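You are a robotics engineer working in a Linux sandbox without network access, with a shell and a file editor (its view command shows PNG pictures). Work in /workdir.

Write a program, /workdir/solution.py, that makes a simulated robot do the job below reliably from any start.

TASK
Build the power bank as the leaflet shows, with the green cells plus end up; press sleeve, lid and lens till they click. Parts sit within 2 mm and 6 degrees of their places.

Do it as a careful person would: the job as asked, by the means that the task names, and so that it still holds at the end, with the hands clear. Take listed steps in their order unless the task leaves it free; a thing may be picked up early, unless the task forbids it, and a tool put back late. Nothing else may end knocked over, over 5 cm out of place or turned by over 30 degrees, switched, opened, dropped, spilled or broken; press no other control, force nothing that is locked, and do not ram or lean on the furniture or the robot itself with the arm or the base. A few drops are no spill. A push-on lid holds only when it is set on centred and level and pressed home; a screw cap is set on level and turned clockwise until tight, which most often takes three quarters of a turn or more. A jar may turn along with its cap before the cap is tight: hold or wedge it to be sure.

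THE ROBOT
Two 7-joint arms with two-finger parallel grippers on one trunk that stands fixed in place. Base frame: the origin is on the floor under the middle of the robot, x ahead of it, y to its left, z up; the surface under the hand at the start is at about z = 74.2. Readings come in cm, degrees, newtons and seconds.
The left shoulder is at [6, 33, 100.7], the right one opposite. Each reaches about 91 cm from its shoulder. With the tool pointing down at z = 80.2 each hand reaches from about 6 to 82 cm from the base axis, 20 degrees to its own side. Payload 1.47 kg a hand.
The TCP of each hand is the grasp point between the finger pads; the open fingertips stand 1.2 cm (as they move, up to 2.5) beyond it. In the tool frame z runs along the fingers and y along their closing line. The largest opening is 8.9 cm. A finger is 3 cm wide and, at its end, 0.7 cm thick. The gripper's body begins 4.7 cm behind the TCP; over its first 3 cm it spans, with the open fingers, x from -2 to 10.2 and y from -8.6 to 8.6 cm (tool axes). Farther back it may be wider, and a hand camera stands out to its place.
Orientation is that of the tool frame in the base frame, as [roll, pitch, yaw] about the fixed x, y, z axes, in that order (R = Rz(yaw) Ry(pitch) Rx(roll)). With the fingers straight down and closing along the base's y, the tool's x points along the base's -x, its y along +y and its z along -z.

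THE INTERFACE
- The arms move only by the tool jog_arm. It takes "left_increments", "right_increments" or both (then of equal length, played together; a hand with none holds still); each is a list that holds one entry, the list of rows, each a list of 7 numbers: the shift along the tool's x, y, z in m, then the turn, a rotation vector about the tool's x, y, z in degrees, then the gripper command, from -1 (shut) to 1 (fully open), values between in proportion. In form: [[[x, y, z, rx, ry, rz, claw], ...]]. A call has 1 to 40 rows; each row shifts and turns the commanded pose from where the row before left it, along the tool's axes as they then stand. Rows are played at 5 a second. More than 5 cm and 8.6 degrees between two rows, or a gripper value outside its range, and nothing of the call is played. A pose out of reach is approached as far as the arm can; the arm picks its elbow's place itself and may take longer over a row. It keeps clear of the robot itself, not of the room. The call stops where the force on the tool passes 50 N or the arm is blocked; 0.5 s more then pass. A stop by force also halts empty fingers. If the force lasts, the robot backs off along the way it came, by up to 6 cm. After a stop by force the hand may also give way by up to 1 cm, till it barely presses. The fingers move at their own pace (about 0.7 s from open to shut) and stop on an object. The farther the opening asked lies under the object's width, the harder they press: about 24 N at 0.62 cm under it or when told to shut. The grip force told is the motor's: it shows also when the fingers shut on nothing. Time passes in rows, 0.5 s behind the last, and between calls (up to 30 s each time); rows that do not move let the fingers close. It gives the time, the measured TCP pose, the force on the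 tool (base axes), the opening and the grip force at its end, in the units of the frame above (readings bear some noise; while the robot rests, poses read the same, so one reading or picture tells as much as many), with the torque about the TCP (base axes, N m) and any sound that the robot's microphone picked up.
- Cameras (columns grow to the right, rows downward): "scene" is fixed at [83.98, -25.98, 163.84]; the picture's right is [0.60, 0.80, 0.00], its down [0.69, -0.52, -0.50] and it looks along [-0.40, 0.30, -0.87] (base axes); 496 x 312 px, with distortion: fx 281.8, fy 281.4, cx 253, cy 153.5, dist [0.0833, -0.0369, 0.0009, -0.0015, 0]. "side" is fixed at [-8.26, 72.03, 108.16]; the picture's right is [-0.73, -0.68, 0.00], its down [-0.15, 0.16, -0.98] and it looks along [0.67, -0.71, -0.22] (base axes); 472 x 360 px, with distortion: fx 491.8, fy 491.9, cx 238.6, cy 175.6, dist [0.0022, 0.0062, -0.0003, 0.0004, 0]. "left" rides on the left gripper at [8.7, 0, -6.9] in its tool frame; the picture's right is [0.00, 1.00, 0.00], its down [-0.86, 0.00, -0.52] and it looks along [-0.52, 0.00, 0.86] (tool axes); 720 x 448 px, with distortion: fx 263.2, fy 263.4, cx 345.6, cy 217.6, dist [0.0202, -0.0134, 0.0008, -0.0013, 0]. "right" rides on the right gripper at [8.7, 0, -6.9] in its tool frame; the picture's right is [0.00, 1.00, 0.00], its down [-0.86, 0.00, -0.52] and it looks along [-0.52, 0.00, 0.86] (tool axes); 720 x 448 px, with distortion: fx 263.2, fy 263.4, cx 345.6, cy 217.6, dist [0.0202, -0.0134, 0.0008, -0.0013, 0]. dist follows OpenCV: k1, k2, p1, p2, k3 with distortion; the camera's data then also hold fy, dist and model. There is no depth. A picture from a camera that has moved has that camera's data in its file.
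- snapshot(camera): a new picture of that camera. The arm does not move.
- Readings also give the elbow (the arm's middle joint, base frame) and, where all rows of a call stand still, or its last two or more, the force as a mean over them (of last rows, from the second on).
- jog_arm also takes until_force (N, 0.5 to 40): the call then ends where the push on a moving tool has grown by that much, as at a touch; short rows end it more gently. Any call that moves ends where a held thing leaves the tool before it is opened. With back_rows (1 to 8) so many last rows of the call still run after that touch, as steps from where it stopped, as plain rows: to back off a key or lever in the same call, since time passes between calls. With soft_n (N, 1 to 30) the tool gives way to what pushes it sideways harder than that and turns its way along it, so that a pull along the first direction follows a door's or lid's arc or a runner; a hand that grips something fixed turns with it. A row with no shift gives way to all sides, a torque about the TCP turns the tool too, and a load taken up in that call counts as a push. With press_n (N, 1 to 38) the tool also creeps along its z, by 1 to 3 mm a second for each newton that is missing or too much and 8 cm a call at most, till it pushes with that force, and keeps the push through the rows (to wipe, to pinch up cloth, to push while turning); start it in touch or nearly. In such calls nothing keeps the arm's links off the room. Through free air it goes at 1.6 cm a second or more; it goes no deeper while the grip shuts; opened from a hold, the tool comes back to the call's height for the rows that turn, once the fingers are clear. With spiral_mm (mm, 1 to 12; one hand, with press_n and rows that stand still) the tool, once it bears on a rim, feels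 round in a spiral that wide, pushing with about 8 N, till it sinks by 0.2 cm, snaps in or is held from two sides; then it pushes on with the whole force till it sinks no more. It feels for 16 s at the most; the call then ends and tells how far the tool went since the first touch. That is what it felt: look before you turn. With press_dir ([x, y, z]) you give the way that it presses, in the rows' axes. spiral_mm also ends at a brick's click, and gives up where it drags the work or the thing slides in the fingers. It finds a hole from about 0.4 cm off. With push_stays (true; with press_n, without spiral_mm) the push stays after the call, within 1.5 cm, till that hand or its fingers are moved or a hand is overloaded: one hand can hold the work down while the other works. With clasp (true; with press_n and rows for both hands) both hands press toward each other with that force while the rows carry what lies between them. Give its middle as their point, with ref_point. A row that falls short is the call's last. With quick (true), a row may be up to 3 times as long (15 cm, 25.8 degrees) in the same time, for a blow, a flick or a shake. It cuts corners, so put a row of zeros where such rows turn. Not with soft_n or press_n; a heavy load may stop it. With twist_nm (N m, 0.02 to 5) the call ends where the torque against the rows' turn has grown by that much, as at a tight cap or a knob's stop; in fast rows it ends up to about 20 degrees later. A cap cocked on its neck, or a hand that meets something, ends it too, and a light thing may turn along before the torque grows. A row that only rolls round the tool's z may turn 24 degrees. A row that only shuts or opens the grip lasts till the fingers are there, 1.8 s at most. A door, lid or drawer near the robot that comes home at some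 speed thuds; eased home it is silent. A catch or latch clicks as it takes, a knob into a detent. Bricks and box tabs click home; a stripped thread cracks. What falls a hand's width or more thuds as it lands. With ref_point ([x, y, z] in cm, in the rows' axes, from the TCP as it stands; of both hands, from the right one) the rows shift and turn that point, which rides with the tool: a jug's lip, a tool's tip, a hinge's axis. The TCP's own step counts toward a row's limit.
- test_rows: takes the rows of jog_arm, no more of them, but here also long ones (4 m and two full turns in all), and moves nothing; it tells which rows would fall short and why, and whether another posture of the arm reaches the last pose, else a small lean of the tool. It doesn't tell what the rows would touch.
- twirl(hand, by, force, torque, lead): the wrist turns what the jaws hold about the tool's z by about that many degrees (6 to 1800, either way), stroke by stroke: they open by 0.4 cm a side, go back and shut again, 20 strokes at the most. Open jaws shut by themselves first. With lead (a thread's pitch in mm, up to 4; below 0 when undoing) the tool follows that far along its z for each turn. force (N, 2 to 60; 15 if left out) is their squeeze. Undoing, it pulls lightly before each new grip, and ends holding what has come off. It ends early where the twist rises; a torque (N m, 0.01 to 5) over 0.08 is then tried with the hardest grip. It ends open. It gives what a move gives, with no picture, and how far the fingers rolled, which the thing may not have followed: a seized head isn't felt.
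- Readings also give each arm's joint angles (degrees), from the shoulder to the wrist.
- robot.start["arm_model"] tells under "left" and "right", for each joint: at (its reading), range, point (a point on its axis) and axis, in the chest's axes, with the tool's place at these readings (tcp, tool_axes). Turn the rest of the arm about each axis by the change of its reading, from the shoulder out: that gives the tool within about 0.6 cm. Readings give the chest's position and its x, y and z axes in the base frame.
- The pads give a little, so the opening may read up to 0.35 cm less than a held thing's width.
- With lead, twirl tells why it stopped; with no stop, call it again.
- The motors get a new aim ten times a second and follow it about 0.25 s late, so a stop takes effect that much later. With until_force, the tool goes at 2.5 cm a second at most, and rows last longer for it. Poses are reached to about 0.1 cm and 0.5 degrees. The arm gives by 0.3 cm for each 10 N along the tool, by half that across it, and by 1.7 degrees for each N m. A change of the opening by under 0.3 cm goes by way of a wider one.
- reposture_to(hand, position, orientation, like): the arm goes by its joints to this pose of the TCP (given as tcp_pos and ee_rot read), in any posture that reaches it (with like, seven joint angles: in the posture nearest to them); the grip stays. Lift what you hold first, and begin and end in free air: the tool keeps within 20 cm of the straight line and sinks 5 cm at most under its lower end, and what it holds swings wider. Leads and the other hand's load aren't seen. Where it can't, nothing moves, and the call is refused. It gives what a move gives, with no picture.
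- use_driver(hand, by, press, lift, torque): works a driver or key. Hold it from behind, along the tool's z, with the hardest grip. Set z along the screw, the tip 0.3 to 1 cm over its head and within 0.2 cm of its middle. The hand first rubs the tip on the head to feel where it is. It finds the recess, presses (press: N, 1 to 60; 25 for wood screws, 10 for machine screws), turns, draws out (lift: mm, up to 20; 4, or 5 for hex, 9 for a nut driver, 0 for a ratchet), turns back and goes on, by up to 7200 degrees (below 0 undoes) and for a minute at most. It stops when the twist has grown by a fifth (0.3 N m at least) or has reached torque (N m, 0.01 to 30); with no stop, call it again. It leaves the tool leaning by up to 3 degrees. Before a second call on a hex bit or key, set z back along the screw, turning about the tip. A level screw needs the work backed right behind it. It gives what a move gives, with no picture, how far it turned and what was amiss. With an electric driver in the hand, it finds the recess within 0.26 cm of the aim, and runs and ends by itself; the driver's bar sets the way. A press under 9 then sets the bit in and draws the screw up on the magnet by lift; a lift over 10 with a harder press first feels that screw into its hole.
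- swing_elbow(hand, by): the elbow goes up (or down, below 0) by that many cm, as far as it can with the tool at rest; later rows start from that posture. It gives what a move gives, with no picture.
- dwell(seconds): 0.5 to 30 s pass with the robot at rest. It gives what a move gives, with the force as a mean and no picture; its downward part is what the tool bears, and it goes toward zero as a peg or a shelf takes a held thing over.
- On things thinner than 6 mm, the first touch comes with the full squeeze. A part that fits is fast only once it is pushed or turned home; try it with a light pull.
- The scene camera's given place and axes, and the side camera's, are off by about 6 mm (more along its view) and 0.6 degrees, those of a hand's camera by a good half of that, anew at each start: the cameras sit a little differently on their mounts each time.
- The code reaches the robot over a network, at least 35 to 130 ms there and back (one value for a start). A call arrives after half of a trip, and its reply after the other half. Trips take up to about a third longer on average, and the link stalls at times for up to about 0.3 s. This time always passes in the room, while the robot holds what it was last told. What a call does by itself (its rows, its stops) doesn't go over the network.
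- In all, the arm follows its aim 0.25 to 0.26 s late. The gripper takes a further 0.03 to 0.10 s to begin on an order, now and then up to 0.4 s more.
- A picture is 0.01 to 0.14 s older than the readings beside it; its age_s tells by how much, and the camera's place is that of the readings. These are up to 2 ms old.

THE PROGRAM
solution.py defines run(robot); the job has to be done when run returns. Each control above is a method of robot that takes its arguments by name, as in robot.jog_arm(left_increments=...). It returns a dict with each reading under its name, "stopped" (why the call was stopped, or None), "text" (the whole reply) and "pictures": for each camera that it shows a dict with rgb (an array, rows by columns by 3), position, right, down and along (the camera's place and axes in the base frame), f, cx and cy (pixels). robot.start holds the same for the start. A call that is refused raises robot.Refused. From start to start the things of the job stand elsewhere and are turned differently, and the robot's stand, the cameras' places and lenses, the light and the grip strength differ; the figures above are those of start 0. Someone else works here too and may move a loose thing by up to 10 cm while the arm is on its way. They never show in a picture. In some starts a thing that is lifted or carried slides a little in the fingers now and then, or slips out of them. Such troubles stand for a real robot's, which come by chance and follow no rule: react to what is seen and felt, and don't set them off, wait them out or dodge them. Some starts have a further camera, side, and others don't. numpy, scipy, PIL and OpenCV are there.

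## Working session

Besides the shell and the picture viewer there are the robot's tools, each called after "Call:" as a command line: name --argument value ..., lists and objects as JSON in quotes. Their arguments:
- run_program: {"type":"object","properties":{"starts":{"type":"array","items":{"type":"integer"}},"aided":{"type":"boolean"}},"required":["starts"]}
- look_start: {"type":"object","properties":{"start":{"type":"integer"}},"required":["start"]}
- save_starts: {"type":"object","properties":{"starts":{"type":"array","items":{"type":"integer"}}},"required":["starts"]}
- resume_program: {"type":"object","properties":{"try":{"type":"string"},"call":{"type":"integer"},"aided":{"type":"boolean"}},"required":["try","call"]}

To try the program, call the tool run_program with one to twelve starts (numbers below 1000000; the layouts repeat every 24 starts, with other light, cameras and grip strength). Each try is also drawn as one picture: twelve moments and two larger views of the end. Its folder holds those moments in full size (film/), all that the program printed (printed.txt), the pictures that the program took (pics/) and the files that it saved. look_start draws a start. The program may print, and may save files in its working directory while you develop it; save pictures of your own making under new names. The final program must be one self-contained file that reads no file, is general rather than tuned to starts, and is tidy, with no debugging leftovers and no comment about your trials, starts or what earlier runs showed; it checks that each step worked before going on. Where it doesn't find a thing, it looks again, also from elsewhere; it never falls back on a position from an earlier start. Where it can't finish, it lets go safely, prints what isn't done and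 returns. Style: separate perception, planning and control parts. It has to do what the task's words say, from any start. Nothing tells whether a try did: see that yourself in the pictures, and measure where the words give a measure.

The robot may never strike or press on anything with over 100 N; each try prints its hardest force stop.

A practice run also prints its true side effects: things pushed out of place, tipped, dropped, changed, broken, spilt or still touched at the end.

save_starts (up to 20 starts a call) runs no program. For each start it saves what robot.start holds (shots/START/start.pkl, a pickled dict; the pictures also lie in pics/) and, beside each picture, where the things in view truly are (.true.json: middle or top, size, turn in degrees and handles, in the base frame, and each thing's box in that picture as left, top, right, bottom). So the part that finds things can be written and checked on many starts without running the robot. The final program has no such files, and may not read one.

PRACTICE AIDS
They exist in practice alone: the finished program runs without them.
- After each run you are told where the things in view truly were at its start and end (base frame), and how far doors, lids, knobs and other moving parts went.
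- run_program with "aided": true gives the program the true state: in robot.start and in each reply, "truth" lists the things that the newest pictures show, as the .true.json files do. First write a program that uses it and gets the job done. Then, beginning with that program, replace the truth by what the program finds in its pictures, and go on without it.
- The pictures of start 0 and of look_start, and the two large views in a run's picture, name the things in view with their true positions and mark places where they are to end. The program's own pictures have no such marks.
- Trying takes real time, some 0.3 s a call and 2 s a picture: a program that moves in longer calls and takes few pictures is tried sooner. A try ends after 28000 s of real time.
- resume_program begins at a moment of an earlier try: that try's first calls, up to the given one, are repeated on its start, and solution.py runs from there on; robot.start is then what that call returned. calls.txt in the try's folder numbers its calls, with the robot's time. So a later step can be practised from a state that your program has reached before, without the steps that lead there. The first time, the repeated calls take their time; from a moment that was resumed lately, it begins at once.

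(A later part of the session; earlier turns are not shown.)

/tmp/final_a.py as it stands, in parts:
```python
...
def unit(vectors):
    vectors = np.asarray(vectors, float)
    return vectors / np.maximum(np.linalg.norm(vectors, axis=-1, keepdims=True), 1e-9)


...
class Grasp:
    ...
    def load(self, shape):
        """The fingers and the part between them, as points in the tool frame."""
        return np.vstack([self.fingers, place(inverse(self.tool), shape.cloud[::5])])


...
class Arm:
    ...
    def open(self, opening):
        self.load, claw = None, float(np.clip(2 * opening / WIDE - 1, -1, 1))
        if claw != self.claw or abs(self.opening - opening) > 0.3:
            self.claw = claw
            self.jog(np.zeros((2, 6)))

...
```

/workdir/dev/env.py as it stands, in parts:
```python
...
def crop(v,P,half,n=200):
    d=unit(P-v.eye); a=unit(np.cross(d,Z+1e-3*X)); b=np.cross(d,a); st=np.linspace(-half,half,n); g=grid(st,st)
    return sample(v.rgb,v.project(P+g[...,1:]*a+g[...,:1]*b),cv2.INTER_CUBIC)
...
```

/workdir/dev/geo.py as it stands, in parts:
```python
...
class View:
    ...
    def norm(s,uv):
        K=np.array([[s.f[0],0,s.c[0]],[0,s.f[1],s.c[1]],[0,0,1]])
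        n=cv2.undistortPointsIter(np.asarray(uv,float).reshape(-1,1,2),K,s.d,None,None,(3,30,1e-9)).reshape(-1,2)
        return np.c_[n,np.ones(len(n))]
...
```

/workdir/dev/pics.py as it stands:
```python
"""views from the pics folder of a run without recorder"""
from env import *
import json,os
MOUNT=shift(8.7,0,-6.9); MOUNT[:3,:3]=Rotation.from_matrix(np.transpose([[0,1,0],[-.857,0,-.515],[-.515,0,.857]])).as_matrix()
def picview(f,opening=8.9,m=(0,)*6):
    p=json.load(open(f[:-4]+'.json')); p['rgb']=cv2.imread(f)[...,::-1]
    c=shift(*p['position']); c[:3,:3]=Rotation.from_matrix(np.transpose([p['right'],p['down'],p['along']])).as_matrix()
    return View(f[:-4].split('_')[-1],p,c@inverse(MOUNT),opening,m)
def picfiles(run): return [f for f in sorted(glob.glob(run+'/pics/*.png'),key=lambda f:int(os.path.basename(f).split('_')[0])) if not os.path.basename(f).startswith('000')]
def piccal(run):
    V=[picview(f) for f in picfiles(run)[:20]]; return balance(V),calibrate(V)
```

View /workdir/dev/m.png

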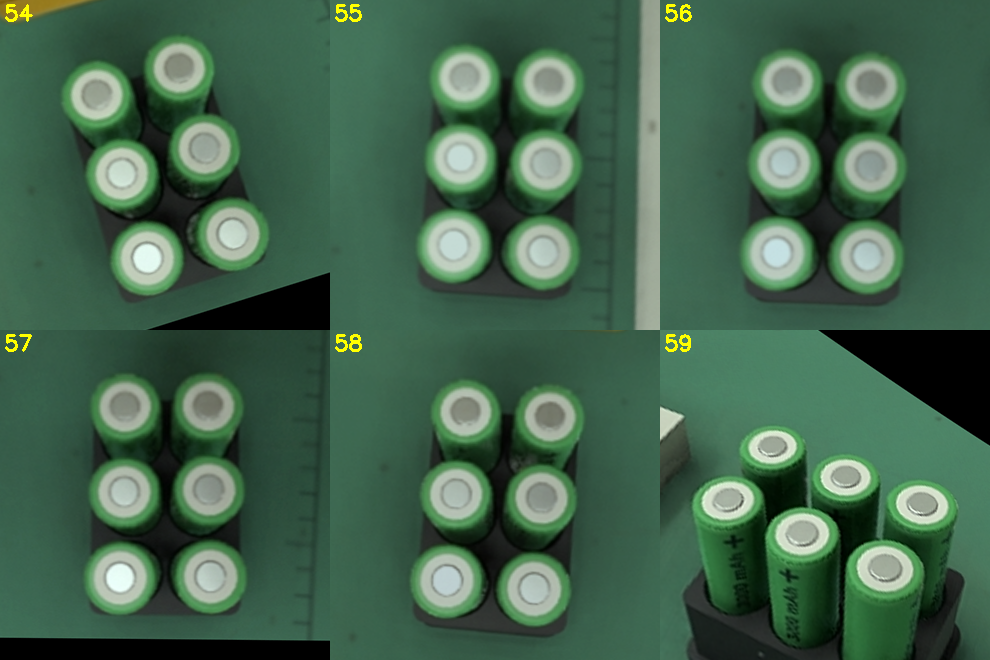

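Call:
run_program --starts '[60,61,62,63,64,65]'

```text
start 60: the program ran to its end; ended at 703 s after 478 calls; force stops 0; side effects: none; picture: runs/039_start60/film.png
truly, at the start (base frame, cm): power bank foot middle [54.0, -4.3, 76.0], turned -4.0 degrees; green cell middle [40.1, 31.7, 77.4], turned -135.0 degrees; green cell middle [35.7, 12.0, 77.4], turned 153.0 degrees; green cell middle [42.9, 16.9, 77.4], turned -58.0 degrees; green cell middle [66.1, 29.7, 77.4], turned -82.0 degrees; green cell middle [64.0, 19.1, 77.4], turned -144.0 degrees; green cell middle [60.1, 12.9, 77.4], turned -135.0 degrees; yellow contact cap middle [38.7, -1.3, 74.9], turned 173.0 degrees; green charger board middle [43.2, -29.3, 75.2], turned 4.0 degrees; blue sleeve middle [67.2, -1.1, 78.0], turned 82.0 degrees; white top lid middle [42.9, -14.8, 74.7], turned 172.0 degrees; orange torch lens middle [60.3, 3.5, 74.9], turned 61.0 degrees; rusty cell middle [49.1, 18.1, 77.9], turned -90.0 degrees; parts stand middle [46.0, -25.1, 74.8], turned -108.0 degrees; rusty cell middle [53.9, 22.9, 77.9], turned -90.0 degrees; cell rack middle [51.5, 20.5, 75.3], turned -90.0 degrees
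truly, at the end (base frame, cm): power bank foot middle [51.7, -3.8, 76.0], turned -90.0 degrees; green cell middle [50.6, -6.0, 78.2], turned -170.0 degrees; green cell middle [52.8, -3.8, 78.2], turned -45.0 degrees; green cell middle [52.8, -6.0, 78.2], turned 71.0 degrees; green cell middle [50.6, -3.8, 78.2], turned 75.0 degrees; green cell middle [50.6, -1.6, 78.2], turned 19.0 degrees; green cell middle [52.8, -1.6, 78.2], turned 15.0 degrees; yellow contact cap middle [51.7, -3.8, 81.4], turned -90.0 degrees; green charger board middle [51.7, -3.7, 82.4], turned -90.0 degrees; blue sleeve middle [51.7, -3.8, 78.9], turned -90.0 degrees; white top lid middle [51.7, -3.8, 82.9], turned -90.0 degrees; orange torch lens middle [52.5, -3.8, 83.6], turned -144.0 degrees; cross screwdriver middle [49.5, 40.0, 75.5], turned 0.0 degrees; parts stand middle [46.0, -24.9, 74.8], turned -109.0 degrees; blue face plate middle [49.5, 52.0, 74.6], turned 0.0 degrees; rusty cell middle [53.9, 22.9, 77.9], turned -90.0 degrees
The power bank is built.

start 61: the program ran to its end; ended at 673 s after 444 calls; force stops 0; side effects: none; picture: runs/039_start61/film.png
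truly, at the start (base frame, cm): power bank foot middle [48.6, 3.1, 76.0], turned -98.0 degrees; green cell middle [47.7, 17.1, 77.4], turned -115.0 degrees; green cell middle [57.1, 27.9, 77.9], turned -99.0 degrees; green cell middle [40.5, -16.5, 77.4], turned -110.0 degrees; green cell middle [73.0, 19.0, 77.4], turned -34.0 degrees; green cell middle [61.1, 22.4, 77.9], turned -99.0 degrees; green cell middle [61.8, 4.3, 77.4], turned 12.0 degrees; yellow contact cap middle [39.1, -27.6, 74.9], turned 55.0 degrees; green charger board middle [62.3, -18.8, 74.8], turned 154.0 degrees; blue sleeve middle [40.0, -4.3, 78.0], turned 75.0 degrees; white top lid middle [59.5, -3.5, 74.7], turned 25.0 degrees; orange torch lens middle [65.0, 11.2, 74.9], turned 25.0 degrees; rusty cell middle [56.4, 23.2, 77.9], turned -99.0 degrees; rusty cell middle [61.9, 27.1, 77.9], turned -99.0 degrees; cell rack middle [59.1, 25.2, 75.3], turned -99.0 degrees; parts stand middle [48.5, -25.0, 74.8], turned -90.0 degrees
truly, at the end (base frame, cm): power bank foot middle [48.2, 3.3, 76.0], turned -100.0 degrees; green cell middle [49.2, 3.1, 78.2], turned 31.0 degrees; green cell middle [47.1, 3.5, 78.2], turned 126.0 degrees; green cell middle [48.9, 1.0, 78.2], turned 34.0 degrees; green cell middle [46.7, 1.3, 78.2], turned 94.0 degrees; green cell middle [47.4, 5.6, 78.2], turned 129.0 degrees; green cell middle [49.7, 5.2, 78.2], turned 157.0 degrees; yellow contact cap middle [48.2, 3.3, 81.4], turned -100.0 degrees; green charger board middle [48.2, 3.3, 82.4], turned -100.0 degrees; blue sleeve middle [48.2, 3.3, 78.9], turned -100.0 degrees; white top lid middle [48.2, 3.3, 82.9], turned -100.0 degrees; orange torch lens middle [49.0, 3.1, 83.6], turned 172.0 degrees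; cross screwdriver middle [54.5, 40.0, 75.5], turned 0.0 degrees; parts stand middle [48.5, -25.0, 74.8], turned -90.0 degrees; blue face plate middle [54.5, 52.0, 74.6], turned 0.0 degrees; rusty cell middle [56.4, 23.2, 77.9], turned -99.0 degrees
The power bank is built.

start 62: the program ran to its end; ended at 774 s after 499 calls; force stops 0; side effects: none; picture: runs/039_start62/film.png
truly, at the start (base frame, cm): power bank foot middle [54.0, -4.2, 76.0], turned -29.0 degrees; green cell middle [45.4, 25.5, 77.4], turned 130.0 degrees; green cell middle [53.1, 14.7, 77.9], turned -84.0 degrees; green cell middle [45.0, 8.6, 77.4], turned 29.0 degrees; green cell middle [67.2, 21.4, 77.4], turned -30.0 degrees; green cell middle [65.5, 14.5, 77.4], turned 76.0 degrees; green cell middle [67.9, 0.7, 77.4], turned -29.0 degrees; yellow contact cap middle [72.3, -28.6, 74.9], turned -96.0 degrees; green charger board middle [48.9, -33.1, 75.1], turned 50.0 degrees; blue sleeve middle [42.8, -1.3, 78.0], turned 137.0 degrees; white top lid middle [61.9, -19.1, 74.7], turned 179.0 degrees; orange torch lens middle [56.1, -13.4, 74.9], turned 8.0 degrees; rusty cell middle [57.9, 15.2, 77.9], turned -84.0 degrees; rusty cell middle [53.6, 9.9, 77.9], turned -84.0 degrees; cross screwdriver middle [54.5, 35.0, 75.5], turned 0.0 degrees; cell rack middle [55.7, 12.5, 75.3], turned -84.0 degrees
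truly, at the end (base frame, cm): power bank foot middle [44.8, -15.5, 76.0], turned -91.0 degrees; green cell middle [43.7, -13.2, 78.2], turned 102.0 degrees; green cell middle [45.9, -15.5, 78.2], turned 47.0 degrees; green cell middle [45.9, -13.4, 78.2], turned 14.0 degrees; green cell middle [43.7, -15.5, 78.2], turned -53.0 degrees; green cell middle [45.9, -17.8, 78.2], turned 67.0 degrees; green cell middle [43.7, -17.7, 78.2], turned -50.0 degrees; yellow contact cap middle [44.8, -15.5, 81.4], turned 89.0 degrees; green charger board middle [44.8, -15.5, 82.4], turned -91.0 degrees; blue sleeve middle [44.8, -15.5, 78.9], turned -91.0 degrees; white top lid middle [44.8, -15.5, 82.9], turned -91.0 degrees; orange torch lens middle [45.6, -15.5, 83.6], turned 168.0 degrees; parts stand middle [44.5, -31.9, 74.8], turned -125.0 degrees; cross screwdriver middle [54.5, 35.0, 75.5], turned 0.0 degrees; blue face plate middle [54.5, 47.0, 74.6], turned 0.0 degrees; rusty cell middle [57.9, 15.2, 77.9], turned -84.0 degrees
The power bank is built.

start 63: the program ran to its end; ended at 884 s after 600 calls; force stops 0; side effects: none; picture: runs/039_start63/film.png
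truly, at the start (base frame, cm): power bank foot middle [70.0, -23.3, 76.0], turned -75.0 degrees; green cell middle [48.3, 33.9, 77.4], turned -69.0 degrees; green cell middle [48.0, 28.8, 77.4], turned 162.0 degrees; green cell middle [69.4, -16.0, 77.4], turned 109.0 degrees; green cell middle [77.6, 37.4, 77.4], turned 78.0 degrees; green cell middle [67.4, 11.5, 77.4], turned -108.0 degrees; green cell middle [76.4, 0.8, 77.4], turned -120.0 degrees; yellow contact cap middle [50.2, 15.7, 74.9], turned 172.0 degrees; green charger board middle [46.6, 3.8, 74.8], turned -90.0 degrees; blue sleeve middle [64.9, -2.2, 78.0], turned 10.0 degrees; white top lid middle [61.3, 7.8, 74.7], turned 102.0 degrees; orange torch lens middle [73.1, 15.5, 74.9], turned -79.0 degrees; parts stand middle [53.5, -20.0, 74.8], turned -90.0 degrees; rusty cell middle [59.1, 23.1, 77.9], turned -90.0 degrees; cell rack middle [61.5, 25.5, 75.3], turned -90.0 degrees
truly, at the end (base frame, cm): power bank foot middle [50.3, -7.4, 76.0], turned -91.0 degrees; green cell middle [49.2, -5.2, 78.2], turned 72.0 degrees; green cell middle [51.4, -9.6, 78.2], turned 138.0 degrees; green cell middle [51.5, -5.2, 78.2], turned -105.0 degrees; green cell middle [49.2, -7.4, 78.2], turned 86.0 degrees; green cell middle [51.4, -7.4, 78.2], turned -142.0 degrees; green cell middle [49.2, -9.6, 78.2], turned -136.0 degrees; yellow contact cap middle [50.3, -7.4, 81.4], turned -90.0 degrees; green charger board middle [50.4, -7.4, 82.4], turned -90.0 degrees; blue sleeve middle [50.3, -7.4, 78.9], turned -91.0 degrees; white top lid middle [50.3, -7.4, 82.9], turned -91.0 degrees; orange torch lens middle [51.1, -7.4, 83.6], turned 30.0 degrees; cross screwdriver middle [59.5, 45.0, 75.5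], turned 0.0 degrees; rusty cell middle [59.1, 23.1, 77.9], turned -90.0 degrees; parts stand middle [53.5, -20.0, 74.8], turned -90.0 degrees; rusty cell middle [63.9, 27.9, 77.9], turned -90.0 degrees
Looking again, as the lens has left the fingers.
The power bank is built.

start 64: the program ran to its end; ended at 1727 s after 1070 calls; force stops 0; side effects: none; picture: runs/039_start64/film.png
truly, at the start (base frame, cm): power bank foot middle [46.8, 5.5, 76.0], turned -11.0 degrees; green cell middle [46.8, 35.4, 77.4], turned 116.0 degrees; green cell middle [41.8, 31.1, 77.4], turned -21.0 degrees; green cell middle [40.2, 23.6, 77.4], turned 70.0 degrees; green cell middle [62.5, 32.2, 77.4], turned 145.0 degrees; green cell middle [58.3, 13.6, 77.4], turned 163.0 degrees; green cell middle [70.6, -0.9, 77.4], turned -14.0 degrees; yellow contact cap middle [61.8, -28.2, 74.8], turned 36.0 degrees; green charger board middle [48.0, -26.5, 75.4], turned 27.0 degrees; blue sleeve middle [68.0, 10.3, 78.0], turned -158.0 degrees; white top lid middle [57.7, -11.2, 74.7], turned 63.0 degrees; orange torch lens middle [52.8, -2.8, 74.9], turned -156.0 degrees; rusty cell middle [47.5, 22.4, 77.9], turned -95.0 degrees; rusty cell middle [52.6, 26.8, 77.9], turned -95.0 degrees; cell rack middle [50.0, 24.6, 75.3], turned -95.0 degrees; parts stand middle [45.8, -23.1, 74.8], turned -73.0 degrees
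truly, at the end (base frame, cm): power bank foot middle [43.7, 3.7, 76.0], turned -89.0 degrees; green cell middle [44.7, 1.5, 78.2], turned -100.0 degrees; green cell middle [44.7, 3.7, 78.2], turned 167.0 degrees; green cell middle [44.7, 5.9, 78.2], turned -104.0 degrees; green cell middle [42.5, 5.9, 78.2], turned -54.0 degrees; green cell middle [42.5, 3.7, 78.2], turned -105.0 degrees; green cell middle [42.6, 1.5, 78.2], turned -82.0 degrees; yellow contact cap middle [43.6, 3.7, 81.4], turned -89.0 degrees; green charger board middle [43.6, 3.7, 82.4], turned -89.0 degrees; blue sleeve middle [43.7, 3.7, 78.9], turned -89.0 degrees; white top lid middle [43.7, 3.7, 82.9], turned -89.0 degrees; orange torch lens middle [44.5, 3.7, 83.6], turned 72.0 degrees; cross screwdriver middle [49.5, 45.0, 75.5], turned 0.0 degrees; rusty cell middle [52.6, 26.8, 77.9], turned -95.0 degrees; rusty cell middle [47.4, 22.4, 77.9], turned -95.0 degrees; parts stand middle [45.7, -23.1, 74.8], turned -73.0 degrees
Looking again, as the green cell has left the fingers.
Looking again, as the green cell has left the fingers.
Looking again, as the green cell has left the fingers.
Looking again, as the sleeve has left the fingers.
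The power bank is built.

start 65: the program ran to its end; ended at 954 s after 588 calls; force stops 0; side effects: none; picture: runs/039_start65/film.png
truly, at the start (base frame, cm): power bank foot middle [56.9, -3.4, 76.0], turned -85.0 degrees; green cell middle [45.2, 28.2, 77.4], turned 129.0 degrees; green cell middle [41.2, 16.1, 75.1], turned -96.0 degrees; green cell middle [64.3, -11.3, 77.4], turned 67.0 degrees; green cell middle [58.1, 27.7, 77.4], turned -102.0 degrees; green cell middle [70.4, 14.6, 77.4], turned 41.0 degrees; green cell middle [60.5, 5.2, 77.4], turned 147.0 degrees; yellow contact cap middle [69.5, 1.2, 74.9], turned -13.0 degrees; green charger board middle [44.6, -2.6, 74.8], turned -160.0 degrees; blue sleeve middle [59.8, -24.3, 78.0], turned -92.0 degrees; white top lid middle [74.0, -8.6, 74.7], turned 81.0 degrees; orange torch lens middle [47.5, -9.7, 74.9], turned -10.0 degrees; rusty cell middle [47.9, 11.8, 77.9], turned -88.0 degrees; rusty cell middle [52.5, 16.8, 77.9], turned -88.0 degrees; cell rack middle [50.2, 14.3, 75.3], turned -88.0 degrees; parts stand middle [48.5, -30.0, 74.8], turned -90.0 degrees
truly, at the end (base frame, cm): power bank foot middle [57.1, -3.1, 76.0], turned -78.0 degrees; green cell middle [56.1, -3.3, 78.2], turned -73.0 degrees; green cell middle [56.5, -5.5, 78.2], turned 23.0 degrees; green cell middle [58.2, -2.9, 78.2], turned -122.0 degrees; green cell middle [55.6, -1.2, 78.2], turned 67.0 degrees; green cell middle [58.7, -5.0, 78.2], turned -69.0 degrees; green cell middle [57.7, -0.7, 78.2], turned -64.0 degrees; yellow contact cap middle [57.1, -3.1, 81.4], turned 102.0 degrees; green charger board middle [57.2, -3.2, 82.4], turned -78.0 degrees; blue sleeve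 middle [57.1, -3.1, 78.9], turned -78.0 degrees; white top lid middle [57.1, -3.1, 82.9], turned -78.0 degrees; orange torch lens middle [57.9, -3.0, 83.6], turned 81.0 degrees; parts stand middle [48.5, -30.0, 74.8], turned -90.0 degrees; cross screwdriver middle [54.5, 35.0, 75.5], turned 0.0 degrees; blue face plate middle [54.5, 47.0, 74.6], turned 0.0 degrees; rusty cell middle [52.5, 16.8, 77.9], turned -88.0 degrees
Looking again, as the fingers did not close on the green cell as they should.
The power bank is built.
```

```bash
cd /workdir && md5sum solution.py && python dev/plus2.py 039_start60:51.7,-3.8,-90 039_start61:48.2,3.3,-100 039_start62:44.8,-15.5,-91 039_start63:50.3,-7.4,-91 039_start64:43.7,3.7,-89 039_start65:57.1,-3.1,-78; grep -n -i -E "click|snap[^s]|sound|heard" solution.py
```

```text
25275074eb37c1fff599278560131258  solution.py
runs/039_start60/pics/336_right.png 0.85
runs/039_start61/pics/326_right.png 0.85
runs/039_start62/pics/033_right.png 0.37
runs/039_start63/pics/400_left.png 1.1
runs/039_start64/pics/870_right.png 0.83
runs/039_start65/pics/452_left.png 0.55
671:        sound = (np.abs(points[:, 2] - GROUND - 3) < 5) & (sine > 0.15)
672:        weight = sound[:, None] / (1 + (error / scale) ** 2) ** 2
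1906:    """Counts the catches that have clicked home, less those that have popped open again."""
1912:        heard = str(reply.get("heard"))
1913:        self.catches += heard.count("snap") + heard.count("click") - heard.count("pop")
2336:            raise Trouble(f"the {step.shape.name} does not click home")
2337:        print(f"The {step.shape.name} is pressed down to its place, but no click was heard.")
2450:            print("All parts are in their places, but not all have clicked home.")
```

View /workdir/dev/m.png

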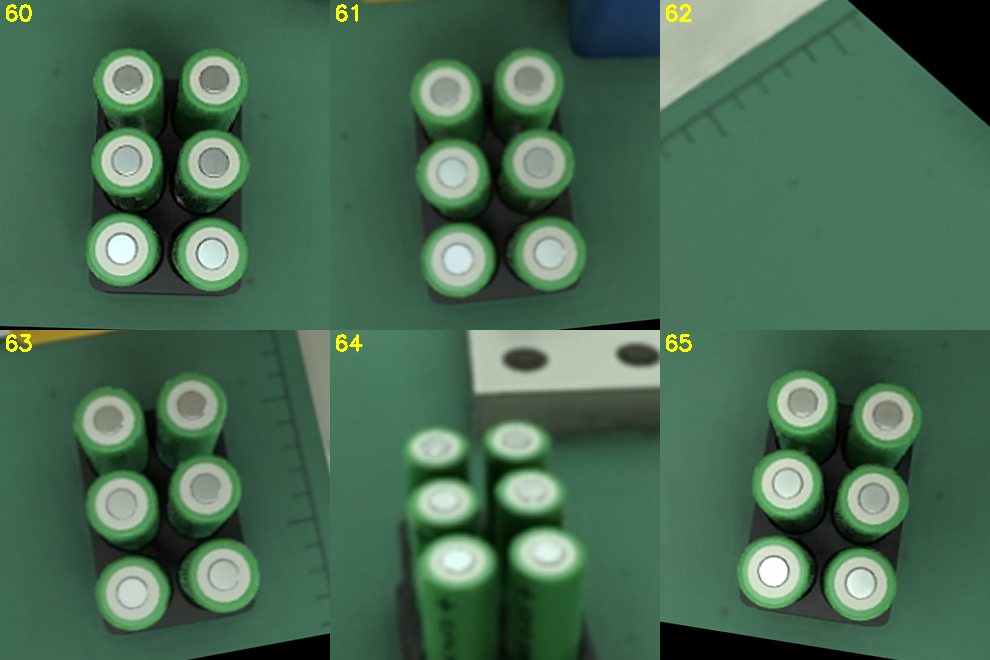

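View /workdir/runs/039_start64/film.png

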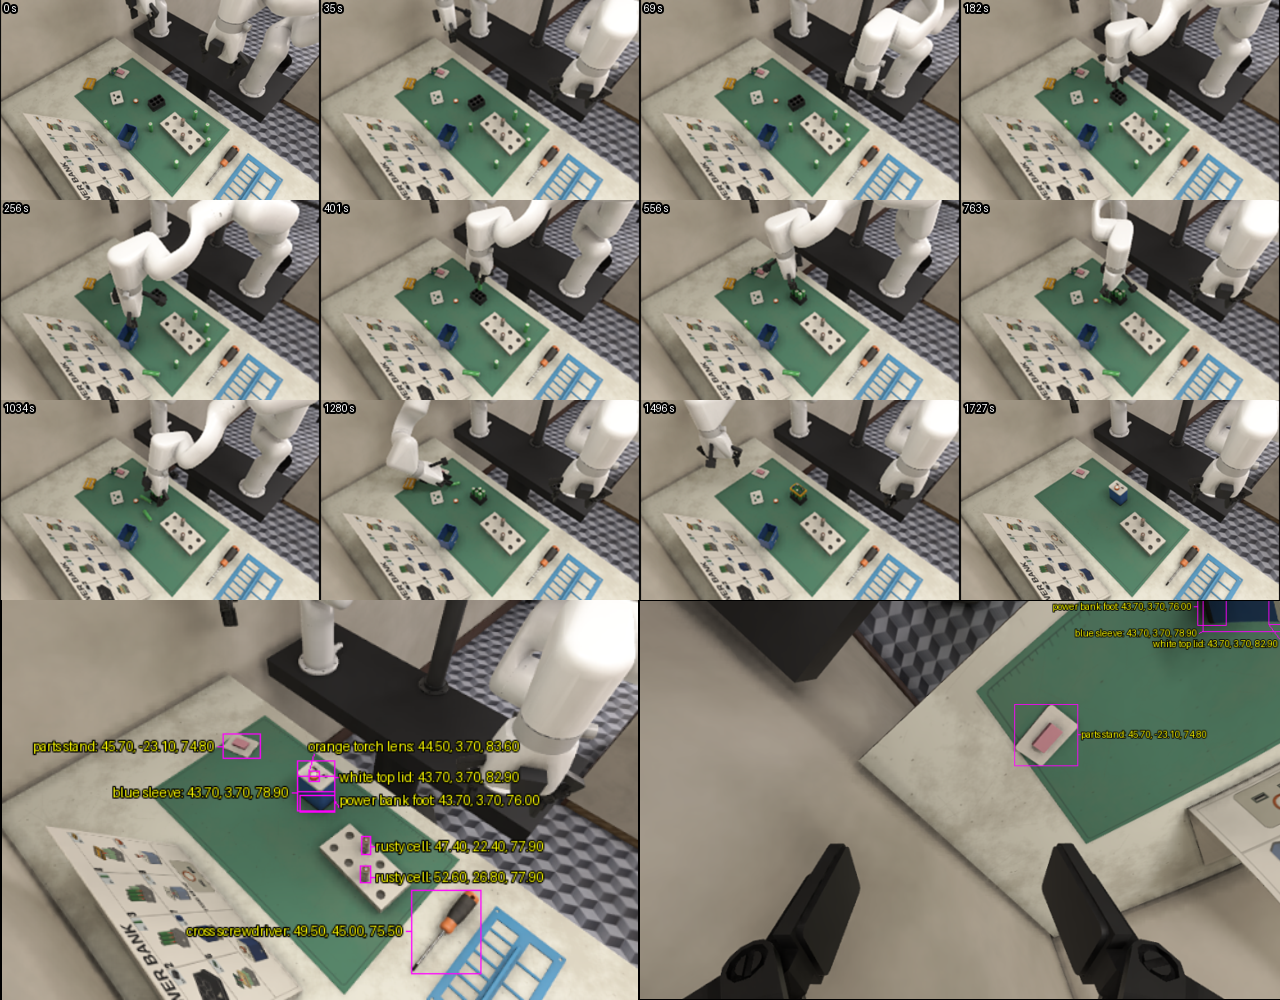

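```bash
cd /workdir && cat > dev/plus3.py <<'EOF'
"""python dev/plus3.py run:x,y:from:to : all close pictures of the bank's top between two picture numbers -> dev/m.png"""
from pics import *
run,p,a,b=sys.argv[1].split(':'); x,y=map(float,p.split(',')); run='runs/'+run
g,m=piccal(run); P=np.array([x,y,81.37]); tiles=[]
for f in picfiles(run):
    n=int(os.path.basename(f).split('_')[0]); side=f[:-4].split('_')[-1]
    if side not in m or not int(a)<=n<=int(b): continue
    pj=json.load(open(f[:-4]+'.json')); d=np.array(pj['position'])-P
    if np.linalg.norm(d)>30 or -unit(d)@pj['along']<0.6: continue
    v=picview(f,m=m[side])
    im=np.ascontiguousarray(np.uint8(np.clip(np.float32(crop(v,P,4.6,260))*g[side]*0.95,0,255)))
    cv2.putText(im,str(n),(4,20),0,0.7,(255,255,0),2); tiles.append(im)
print(len(tiles)); tiles=tiles[:15]
while len(tiles)%5: tiles.append(tiles[0]*0)
cv2.imwrite(sys.argv[2],np.vstack([np.hstack(tiles[k:k+5]) for k in range(0,len(tiles),5)])[...,::-1])
EOF
python dev/plus3.py 039_start62:44.8,-15.5:300:440 dev/m2.png; python dev/plus3.py 039_start64:43.7,3.7:840:900 dev/m3.png
```

```text
18
8
```

View /workdir/dev/m2.png

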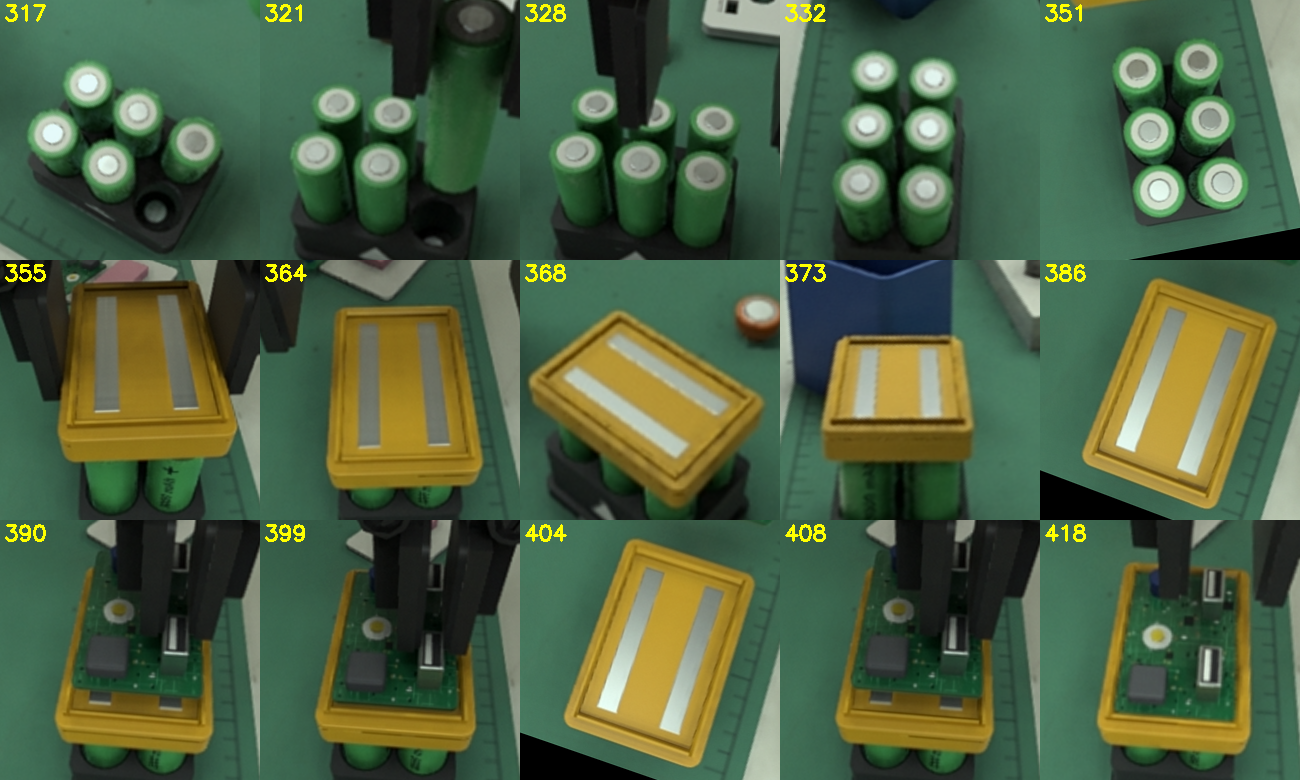

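View /workdir/dev/m3.png

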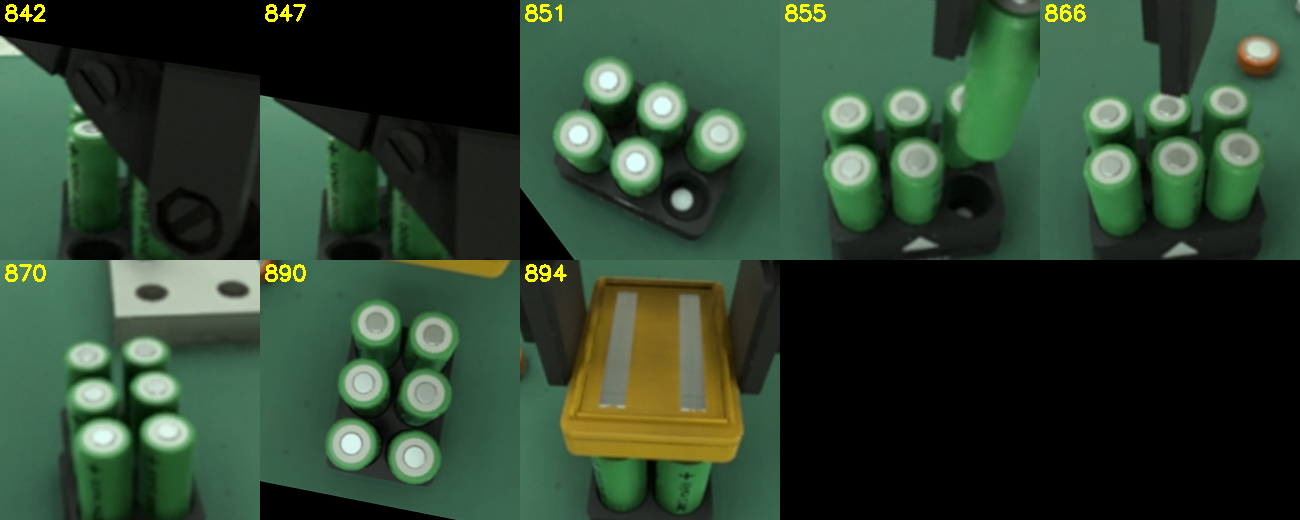

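Call:
run_program --starts '[66,67,68,69,70,71]'

```text
start 66: the program ran to its end; ended at 1127 s after 660 calls; force stops 0; side effects: none; picture: runs/040_start66/film.png
truly, at the start (base frame, cm): power bank foot middle [52.1, 2.9, 76.0], turned 24.0 degrees; green cell middle [58.6, 20.0, 77.4], turned 116.0 degrees; green cell middle [58.2, 12.3, 77.4], turned 63.0 degrees; green cell middle [67.2, -5.0, 77.4], turned -85.0 degrees; green cell middle [75.6, 16.4, 77.4], turned 44.0 degrees; green cell middle [78.7, -0.2, 77.4], turned -130.0 degrees; green cell middle [73.4, -20.1, 77.4], turned 62.0 degrees; yellow contact cap middle [63.1, -18.0, 74.9], turned -10.0 degrees; green charger board middle [64.7, -19.0, 76.2], turned 115.0 degrees; blue sleeve middle [80.5, -27.5, 78.0], turned -77.0 degrees; white top lid middle [70.2, -36.6, 74.7], turned -98.0 degrees; orange torch lens middle [72.1, -14.8, 74.9], turned -128.0 degrees; rusty cell middle [64.1, 8.1, 77.9], turned -90.0 degrees; parts stand middle [58.5, -35.0, 74.8], turned -90.0 degrees; rusty cell middle [68.9, 12.9, 77.9], turned -90.0 degrees; cell rack middle [66.5, 10.5, 75.3], turned -90.0 degrees
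truly, at the end (base frame, cm): power bank foot middle [53.6, -4.8, 76.0], turned -88.0 degrees; green cell middle [52.4, -2.7, 78.2], turned -103.0 degrees; green cell middle [54.7, -4.8, 78.2], turned -133.0 degrees; green cell middle [54.7, -2.6, 78.2], turned 77.0 degrees; green cell middle [52.5, -4.8, 78.2], turned -174.0 degrees; green cell middle [52.6, -7.0, 78.2], turned -138.0 degrees; green cell middle [54.8, -7.0, 78.2], turned -132.0 degrees; yellow contact cap middle [53.7, -4.8, 81.4], turned 92.0 degrees; green charger board middle [53.7, -4.8, 82.4], turned -88.0 degrees; blue sleeve middle [53.7, -4.8, 78.9], turned -88.0 degrees; white top lid middle [53.7, -4.8, 82.9], turned -88.0 degrees; orange torch lens middle [54.5, -4.7, 83.6], turned 44.0 degrees; parts stand middle [58.5, -35.0, 74.8], turned -90.0 degrees; cross screwdriver middle [64.5, 30.0, 75.5], turned 0.0 degrees; blue face plate middle [64.5, 42.0, 74.6], turned 0.0 degrees; plate screw middle [53.0, 65.0, 75.6], turned -90.0 degrees
Looking again, as the green cell has left the fingers.
The power bank is built.

start 67: the program ran to its end; ended at 686 s after 461 calls; force stops 0; side effects: none; picture: runs/040_start67/film.png
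truly, at the start (base frame, cm): power bank foot middle [59.2, 1.5, 76.0], turned -90.0 degrees; green cell middle [46.6, 27.6, 77.4], turned -149.0 degrees; green cell middle [38.7, 10.9, 77.4], turned 154.0 degrees; green cell middle [45.7, -2.2, 77.4], turned 170.0 degrees; green cell middle [65.8, 22.4, 77.4], turned 4.0 degrees; green cell middle [59.4, 15.6, 77.9], turned -90.0 degrees; green cell middle [71.4, -15.1, 77.4], turned -88.0 degrees; yellow contact cap middle [59.0, -24.2, 74.9], turned 27.0 degrees; green charger board middle [70.2, 2.8, 74.8], turned -74.0 degrees; blue sleeve middle [58.4, -12.0, 78.0], turned -144.0 degrees; white top lid middle [66.7, -35.2, 74.7], turned -82.0 degrees; orange torch lens middle [72.9, 15.7, 74.9], turned 177.0 degrees; rusty cell middle [54.6, 15.6, 77.9], turned -90.0 degrees; parts stand middle [48.5, -30.0, 74.8], turned -90.0 degrees; rusty cell middle [59.4, 20.4, 77.9], turned -90.0 degrees; cell rack middle [57.0, 18.0, 75.3], turned -90.0 degrees
truly, at the end (base frame, cm): power bank foot middle [55.0, 0.2, 76.0], turned -90.0 degrees; green cell middle [53.9, -2.0, 78.2], turned 17.0 degrees; green cell middle [56.0, -2.0, 78.2], turned -53.0 degrees; green cell middle [56.1, 2.4, 78.2], turned -45.0 degrees; green cell middle [53.9, 0.2, 78.2], turned 150.0 degrees; green cell middle [56.0, 0.2, 78.2], turned 132.0 degrees; green cell middle [53.9, 2.5, 78.2], turned 48.0 degrees; yellow contact cap middle [55.0, 0.2, 81.4], turned -90.0 degrees; green charger board middle [55.0, 0.2, 82.4], turned -90.0 degrees; blue sleeve middle [55.0, 0.2, 78.9], turned -90.0 degrees; white top lid middle [55.0, 0.2, 82.9], turned -90.0 degrees; orange torch lens middle [55.8, 0.2, 83.6], turned 166.0 degrees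; parts stand middle [48.5, -30.0, 74.8], turned -90.0 degrees; cross screwdriver middle [54.5, 35.0, 75.5], turned 0.0 degrees; blue face plate middle [54.5, 47.0, 74.6], turned 0.0 degrees; rusty cell middle [59.4, 20.4, 77.9], turned -90.0 degrees
The power bank is built.

start 68: the program ran to its end; ended at 904 s after 571 calls; force stops 0; side effects: none; picture: runs/040_start68/film.png
truly, at the start (base frame, cm): power bank foot middle [48.9, -13.6, 76.0], turned 107.0 degrees; green cell middle [44.5, 32.2, 77.4], turned -55.0 degrees; green cell middle [48.2, 20.5, 77.4], turned -3.0 degrees; green cell middle [53.6, -5.6, 77.4], turned 87.0 degrees; green cell middle [70.4, 21.7, 77.4], turned 57.0 degrees; green cell middle [59.9, 1.4, 77.4], turned -44.0 degrees; green cell middle [64.3, 1.5, 77.4], turned -62.0 degrees; yellow contact cap middle [39.4, -20.2, 74.9], turned -55.0 degrees; green charger board middle [61.3, -17.6, 74.8], turned -117.0 degrees; blue sleeve middle [41.7, 6.5, 78.0], turned 148.0 degrees; white top lid middle [72.6, -23.5, 74.7], turned -89.0 degrees; orange torch lens middle [51.0, 4.0, 74.9], turned -162.0 degrees; rusty cell middle [54.1, 18.1, 77.9], turned -90.0 degrees; parts stand middle [48.5, -25.0, 74.8], turned -90.0 degrees; rusty cell middle [58.9, 22.9, 77.9], turned -90.0 degrees; cell rack middle [56.5, 20.5, 75.3], turned -90.0 degrees
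truly, at the end (base frame, cm): power bank foot middle [42.5, -6.8, 76.0], turned -90.0 degrees; green cell middle [41.4, -6.7, 78.2], turned -73.0 degrees; green cell middle [41.5, -4.7, 78.2], turned 133.0 degrees; green cell middle [43.6, -4.6, 78.2], turned -105.0 degrees; green cell middle [41.4, -9.0, 78.2], turned 45.0 degrees; green cell middle [43.6, -6.8, 78.2], turned 108.0 degrees; green cell middle [43.6, -9.0, 78.2], turned 99.0 degrees; yellow contact cap middle [42.5, -6.8, 81.4], turned 90.0 degrees; green charger board middle [42.5, -6.8, 82.4], turned -90.0 degrees; blue sleeve middle [42.5, -6.8, 78.9], turned -90.0 degrees; white top lid middle [42.6, -6.8, 82.9], turned -90.0 degrees; orange torch lens middle [43.4, -6.8, 83.6], turned -4.0 degrees; cross screwdriver middle [54.5, 40.0, 75.5], turned 0.0 degrees; parts stand middle [48.5, -25.0, 74.8], turned -90.0 degrees; blue face plate middle [54.5, 52.0, 74.6], turned 0.0 degrees; rusty cell middle [58.9, 22.9, 77.9], turned -90.0 degrees
Looking again, as the board does not show where it should be.
The power bank is built.

start 69: the program ran to its end; ended at 914 s after 542 calls; force stops 0; side effects: none; picture: runs/040_start69/film.png
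truly, at the start (base frame, cm): power bank foot middle [55.9, -6.1, 76.0], turned -45.0 degrees; green cell middle [53.0, 29.8, 77.4], turned -176.0 degrees; green cell middle [59.7, 20.0, 77.9], turned -98.0 degrees; green cell middle [55.7, -16.0, 77.4], turned -115.0 degrees; green cell middle [68.7, 35.2, 77.2], turned -38.0 degrees; green cell middle [81.1, 9.1, 77.4], turned -103.0 degrees; green cell middle [61.5, 3.7, 77.4], turned 17.0 degrees; yellow contact cap middle [66.5, -11.3, 74.9], turned -138.0 degrees; green charger board middle [46.3, -19.6, 75.1], turned -57.0 degrees; blue sleeve middle [48.6, 6.7, 78.0], turned 135.0 degrees; white top lid middle [66.8, -28.7, 74.7], turned 65.0 degrees; orange torch lens middle [69.0, 1.1, 74.9], turned -81.0 degrees; parts stand middle [49.8, -23.9, 74.8], turned -125.0 degrees; rusty cell middle [59.0, 15.3, 77.9], turned -98.0 degrees; rusty cell middle [64.4, 19.3, 77.9], turned -98.0 degrees; cell rack middle [61.7, 17.3, 75.3], turned -98.0 degrees
truly, at the end (base frame, cm): power bank foot middle [49.4, -6.8, 76.0], turned -87.0 degrees; green cell middle [48.3, -4.7, 78.2], turned -12.0 degrees; green cell middle [50.7, -9.0, 78.2], turned 47.0 degrees; green cell middle [50.5, -4.6, 78.2], turned 48.0 degrees; green cell middle [48.4, -6.9, 78.2], turned -102.0 degrees; green cell middle [48.5, -9.1, 78.2], turned -103.0 degrees; green cell middle [50.6, -6.8, 78.2], turned 167.0 degrees; yellow contact cap middle [49.4, -6.8, 81.4], turned 93.0 degrees; green charger board middle [49.4, -6.8, 82.4], turned -87.0 degrees; blue sleeve middle [49.4, -6.8, 78.9], turned -87.0 degrees; white top lid middle [49.4, -6.8, 82.9], turned -87.0 degrees; orange torch lens middle [50.2, -6.8, 83.6], turned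 -90.0 degrees; parts stand middle [49.8, -23.9, 74.8], turned -125.0 degrees; cross screwdriver middle [59.5, 40.0, 75.5], turned 0.0 degrees; blue face plate middle [59.5, 52.0, 74.6], turned 0.0 degrees; rusty cell middle [59.0, 15.3, 77.9], turned -98.0 degrees
The power bank is built.

start 70: the program ran to its end; ended at 1174 s after 699 calls; force stops 0; side effects: none; picture: runs/040_start70/film.png
truly, at the start (base frame, cm): power bank foot middle [68.8, -2.8, 76.0], turned 114.0 degrees; green cell middle [52.4, 31.9, 76.2], turned -113.0 degrees; green cell middle [47.9, 22.2, 77.4], turned 147.0 degrees; green cell middle [46.1, -21.0, 77.4], turned -156.0 degrees; green cell middle [70.0, 33.2, 74.9], turned 8.0 degrees; green cell middle [64.8, 10.1, 77.4], turned -24.0 degrees; green cell middle [61.7, 2.2, 77.4], turned 168.0 degrees; yellow contact cap middle [40.9, 11.0, 74.9], turned 141.0 degrees; green charger board middle [67.1, -38.2, 74.8], turned 66.0 degrees; blue sleeve middle [54.0, -4.3, 78.0], turned -74.0 degrees; white top lid middle [55.2, -17.5, 74.7], turned 34.0 degrees; orange torch lens middle [45.5, -15.1, 74.9], turned -10.0 degrees; rusty cell middle [58.9, 17.9, 77.9], turned -90.0 degrees; rusty cell middle [54.1, 13.1, 77.9], turned -90.0 degrees; cell rack middle [56.5, 15.5, 75.3], turned -90.0 degrees; cross screwdriver middle [54.5, 35.0, 75.5], turned 0.0 degrees
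truly, at the end (base frame, cm): power bank foot middle [43.8, -5.9, 76.0], turned -92.0 degrees; green cell middle [42.6, -8.1, 78.2], turned 133.0 degrees; green cell middle [42.8, -3.6, 78.2], turned -54.0 degrees; green cell middle [45.0, -3.7, 78.2], turned 13.0 degrees; green cell middle [42.7, -5.9, 78.2], turned 163.0 degrees; green cell middle [44.8, -8.2, 78.2], turned -22.0 degrees; green cell middle [44.9, -5.9, 78.2], turned -40.0 degrees; yellow contact cap middle [43.8, -5.9, 81.4], turned -92.0 degrees; green charger board middle [43.8, -5.9, 82.4], turned -92.0 degrees; blue sleeve middle [43.8, -5.9, 78.9], turned -92.0 degrees; white top lid middle [43.8, -5.9, 82.9], turned -92.0 degrees; orange torch lens middle [44.6, -5.9, 83.6], turned -75.0 degrees; parts stand middle [48.5, -30.0, 74.8], turned -90.0 degrees; cross screwdriver middle [54.5, 35.0, 75.5], turned 0.0 degrees; blue face plate middle [54.5, 47.0, 74.6], turned 0.0 degrees; rusty cell middle [58.9, 17.9, 77.9], turned -90.0 degrees
Looking again, as the foot has left the fingers.
Looking again, as the lens has left the fingers.
The power bank is built.

start 71: the program ran to its end; ended at 886 s after 566 calls; force stops 0; side effects: none; picture: runs/040_start71/film.png
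truly, at the start (base frame, cm): power bank foot middle [60.5, 10.3, 76.0], turned -173.0 degrees; green cell middle [71.7, 41.8, 74.9], turned 176.0 degrees; green cell middle [48.5, 26.7, 77.4], turned -91.0 degrees; green cell middle [48.5, -2.6, 77.4], turned -69.0 degrees; green cell middle [72.8, 33.4, 77.4], turned -171.0 degrees; green cell middle [81.0, 13.1, 77.4], turned 89.0 degrees; green cell middle [70.7, 25.0, 77.4], turned 78.0 degrees; yellow contact cap middle [48.1, 4.4, 74.9], turned 4.0 degrees; green charger board middle [57.3, -5.2, 74.8], turned 103.0 degrees; blue sleeve middle [74.0, 9.4, 78.0], turned 173.0 degrees; white top lid middle [69.9, -21.5, 74.7], turned -39.0 degrees; orange torch lens middle [67.7, -11.3, 74.9], turned -5.0 degrees; parts stand middle [53.5, -20.0, 74.8], turned -90.0 degrees; rusty cell middle [59.1, 23.1, 77.9], turned -90.0 degrees; rusty cell middle [63.9, 27.9, 77.9], turned -90.0 degrees; cell rack middle [61.5, 25.5, 75.3], turned -90.0 degrees
truly, at the end (base frame, cm): power bank foot middle [48.6, 15.2, 76.0], turned -91.0 degrees; green cell middle [47.5, 13.0, 78.2], turned -55.0 degrees; green cell middle [49.7, 17.3, 78.2], turned 104.0 degrees; green cell middle [49.7, 15.1, 78.2], turned 73.0 degrees; green cell middle [47.5, 17.4, 78.2], turned 46.0 degrees; green cell middle [47.5, 15.2, 78.2], turned -93.0 degrees; green cell middle [49.7, 12.9, 78.2], turned -112.0 degrees; yellow contact cap middle [48.6, 15.2, 81.4], turned -91.0 degrees; green charger board middle [48.6, 15.2, 82.4], turned -91.0 degrees; blue sleeve middle [48.6, 15.2, 78.9], turned -91.0 degrees; white top lid middle [48.6, 15.2, 82.9], turned -91.0 degrees; orange torch lens middle [49.4, 15.1, 83.6], turned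 168.0 degrees; cross screwdriver middle [59.5, 45.0, 75.5], turned 0.0 degrees; rusty cell middle [59.1, 23.1, 77.9], turned -90.0 degrees; parts stand middle [53.5, -20.0, 74.8], turned -90.0 degrees; rusty cell middle [63.9, 27.9, 77.9], turned -90.0 degrees
The power bank is built.
```

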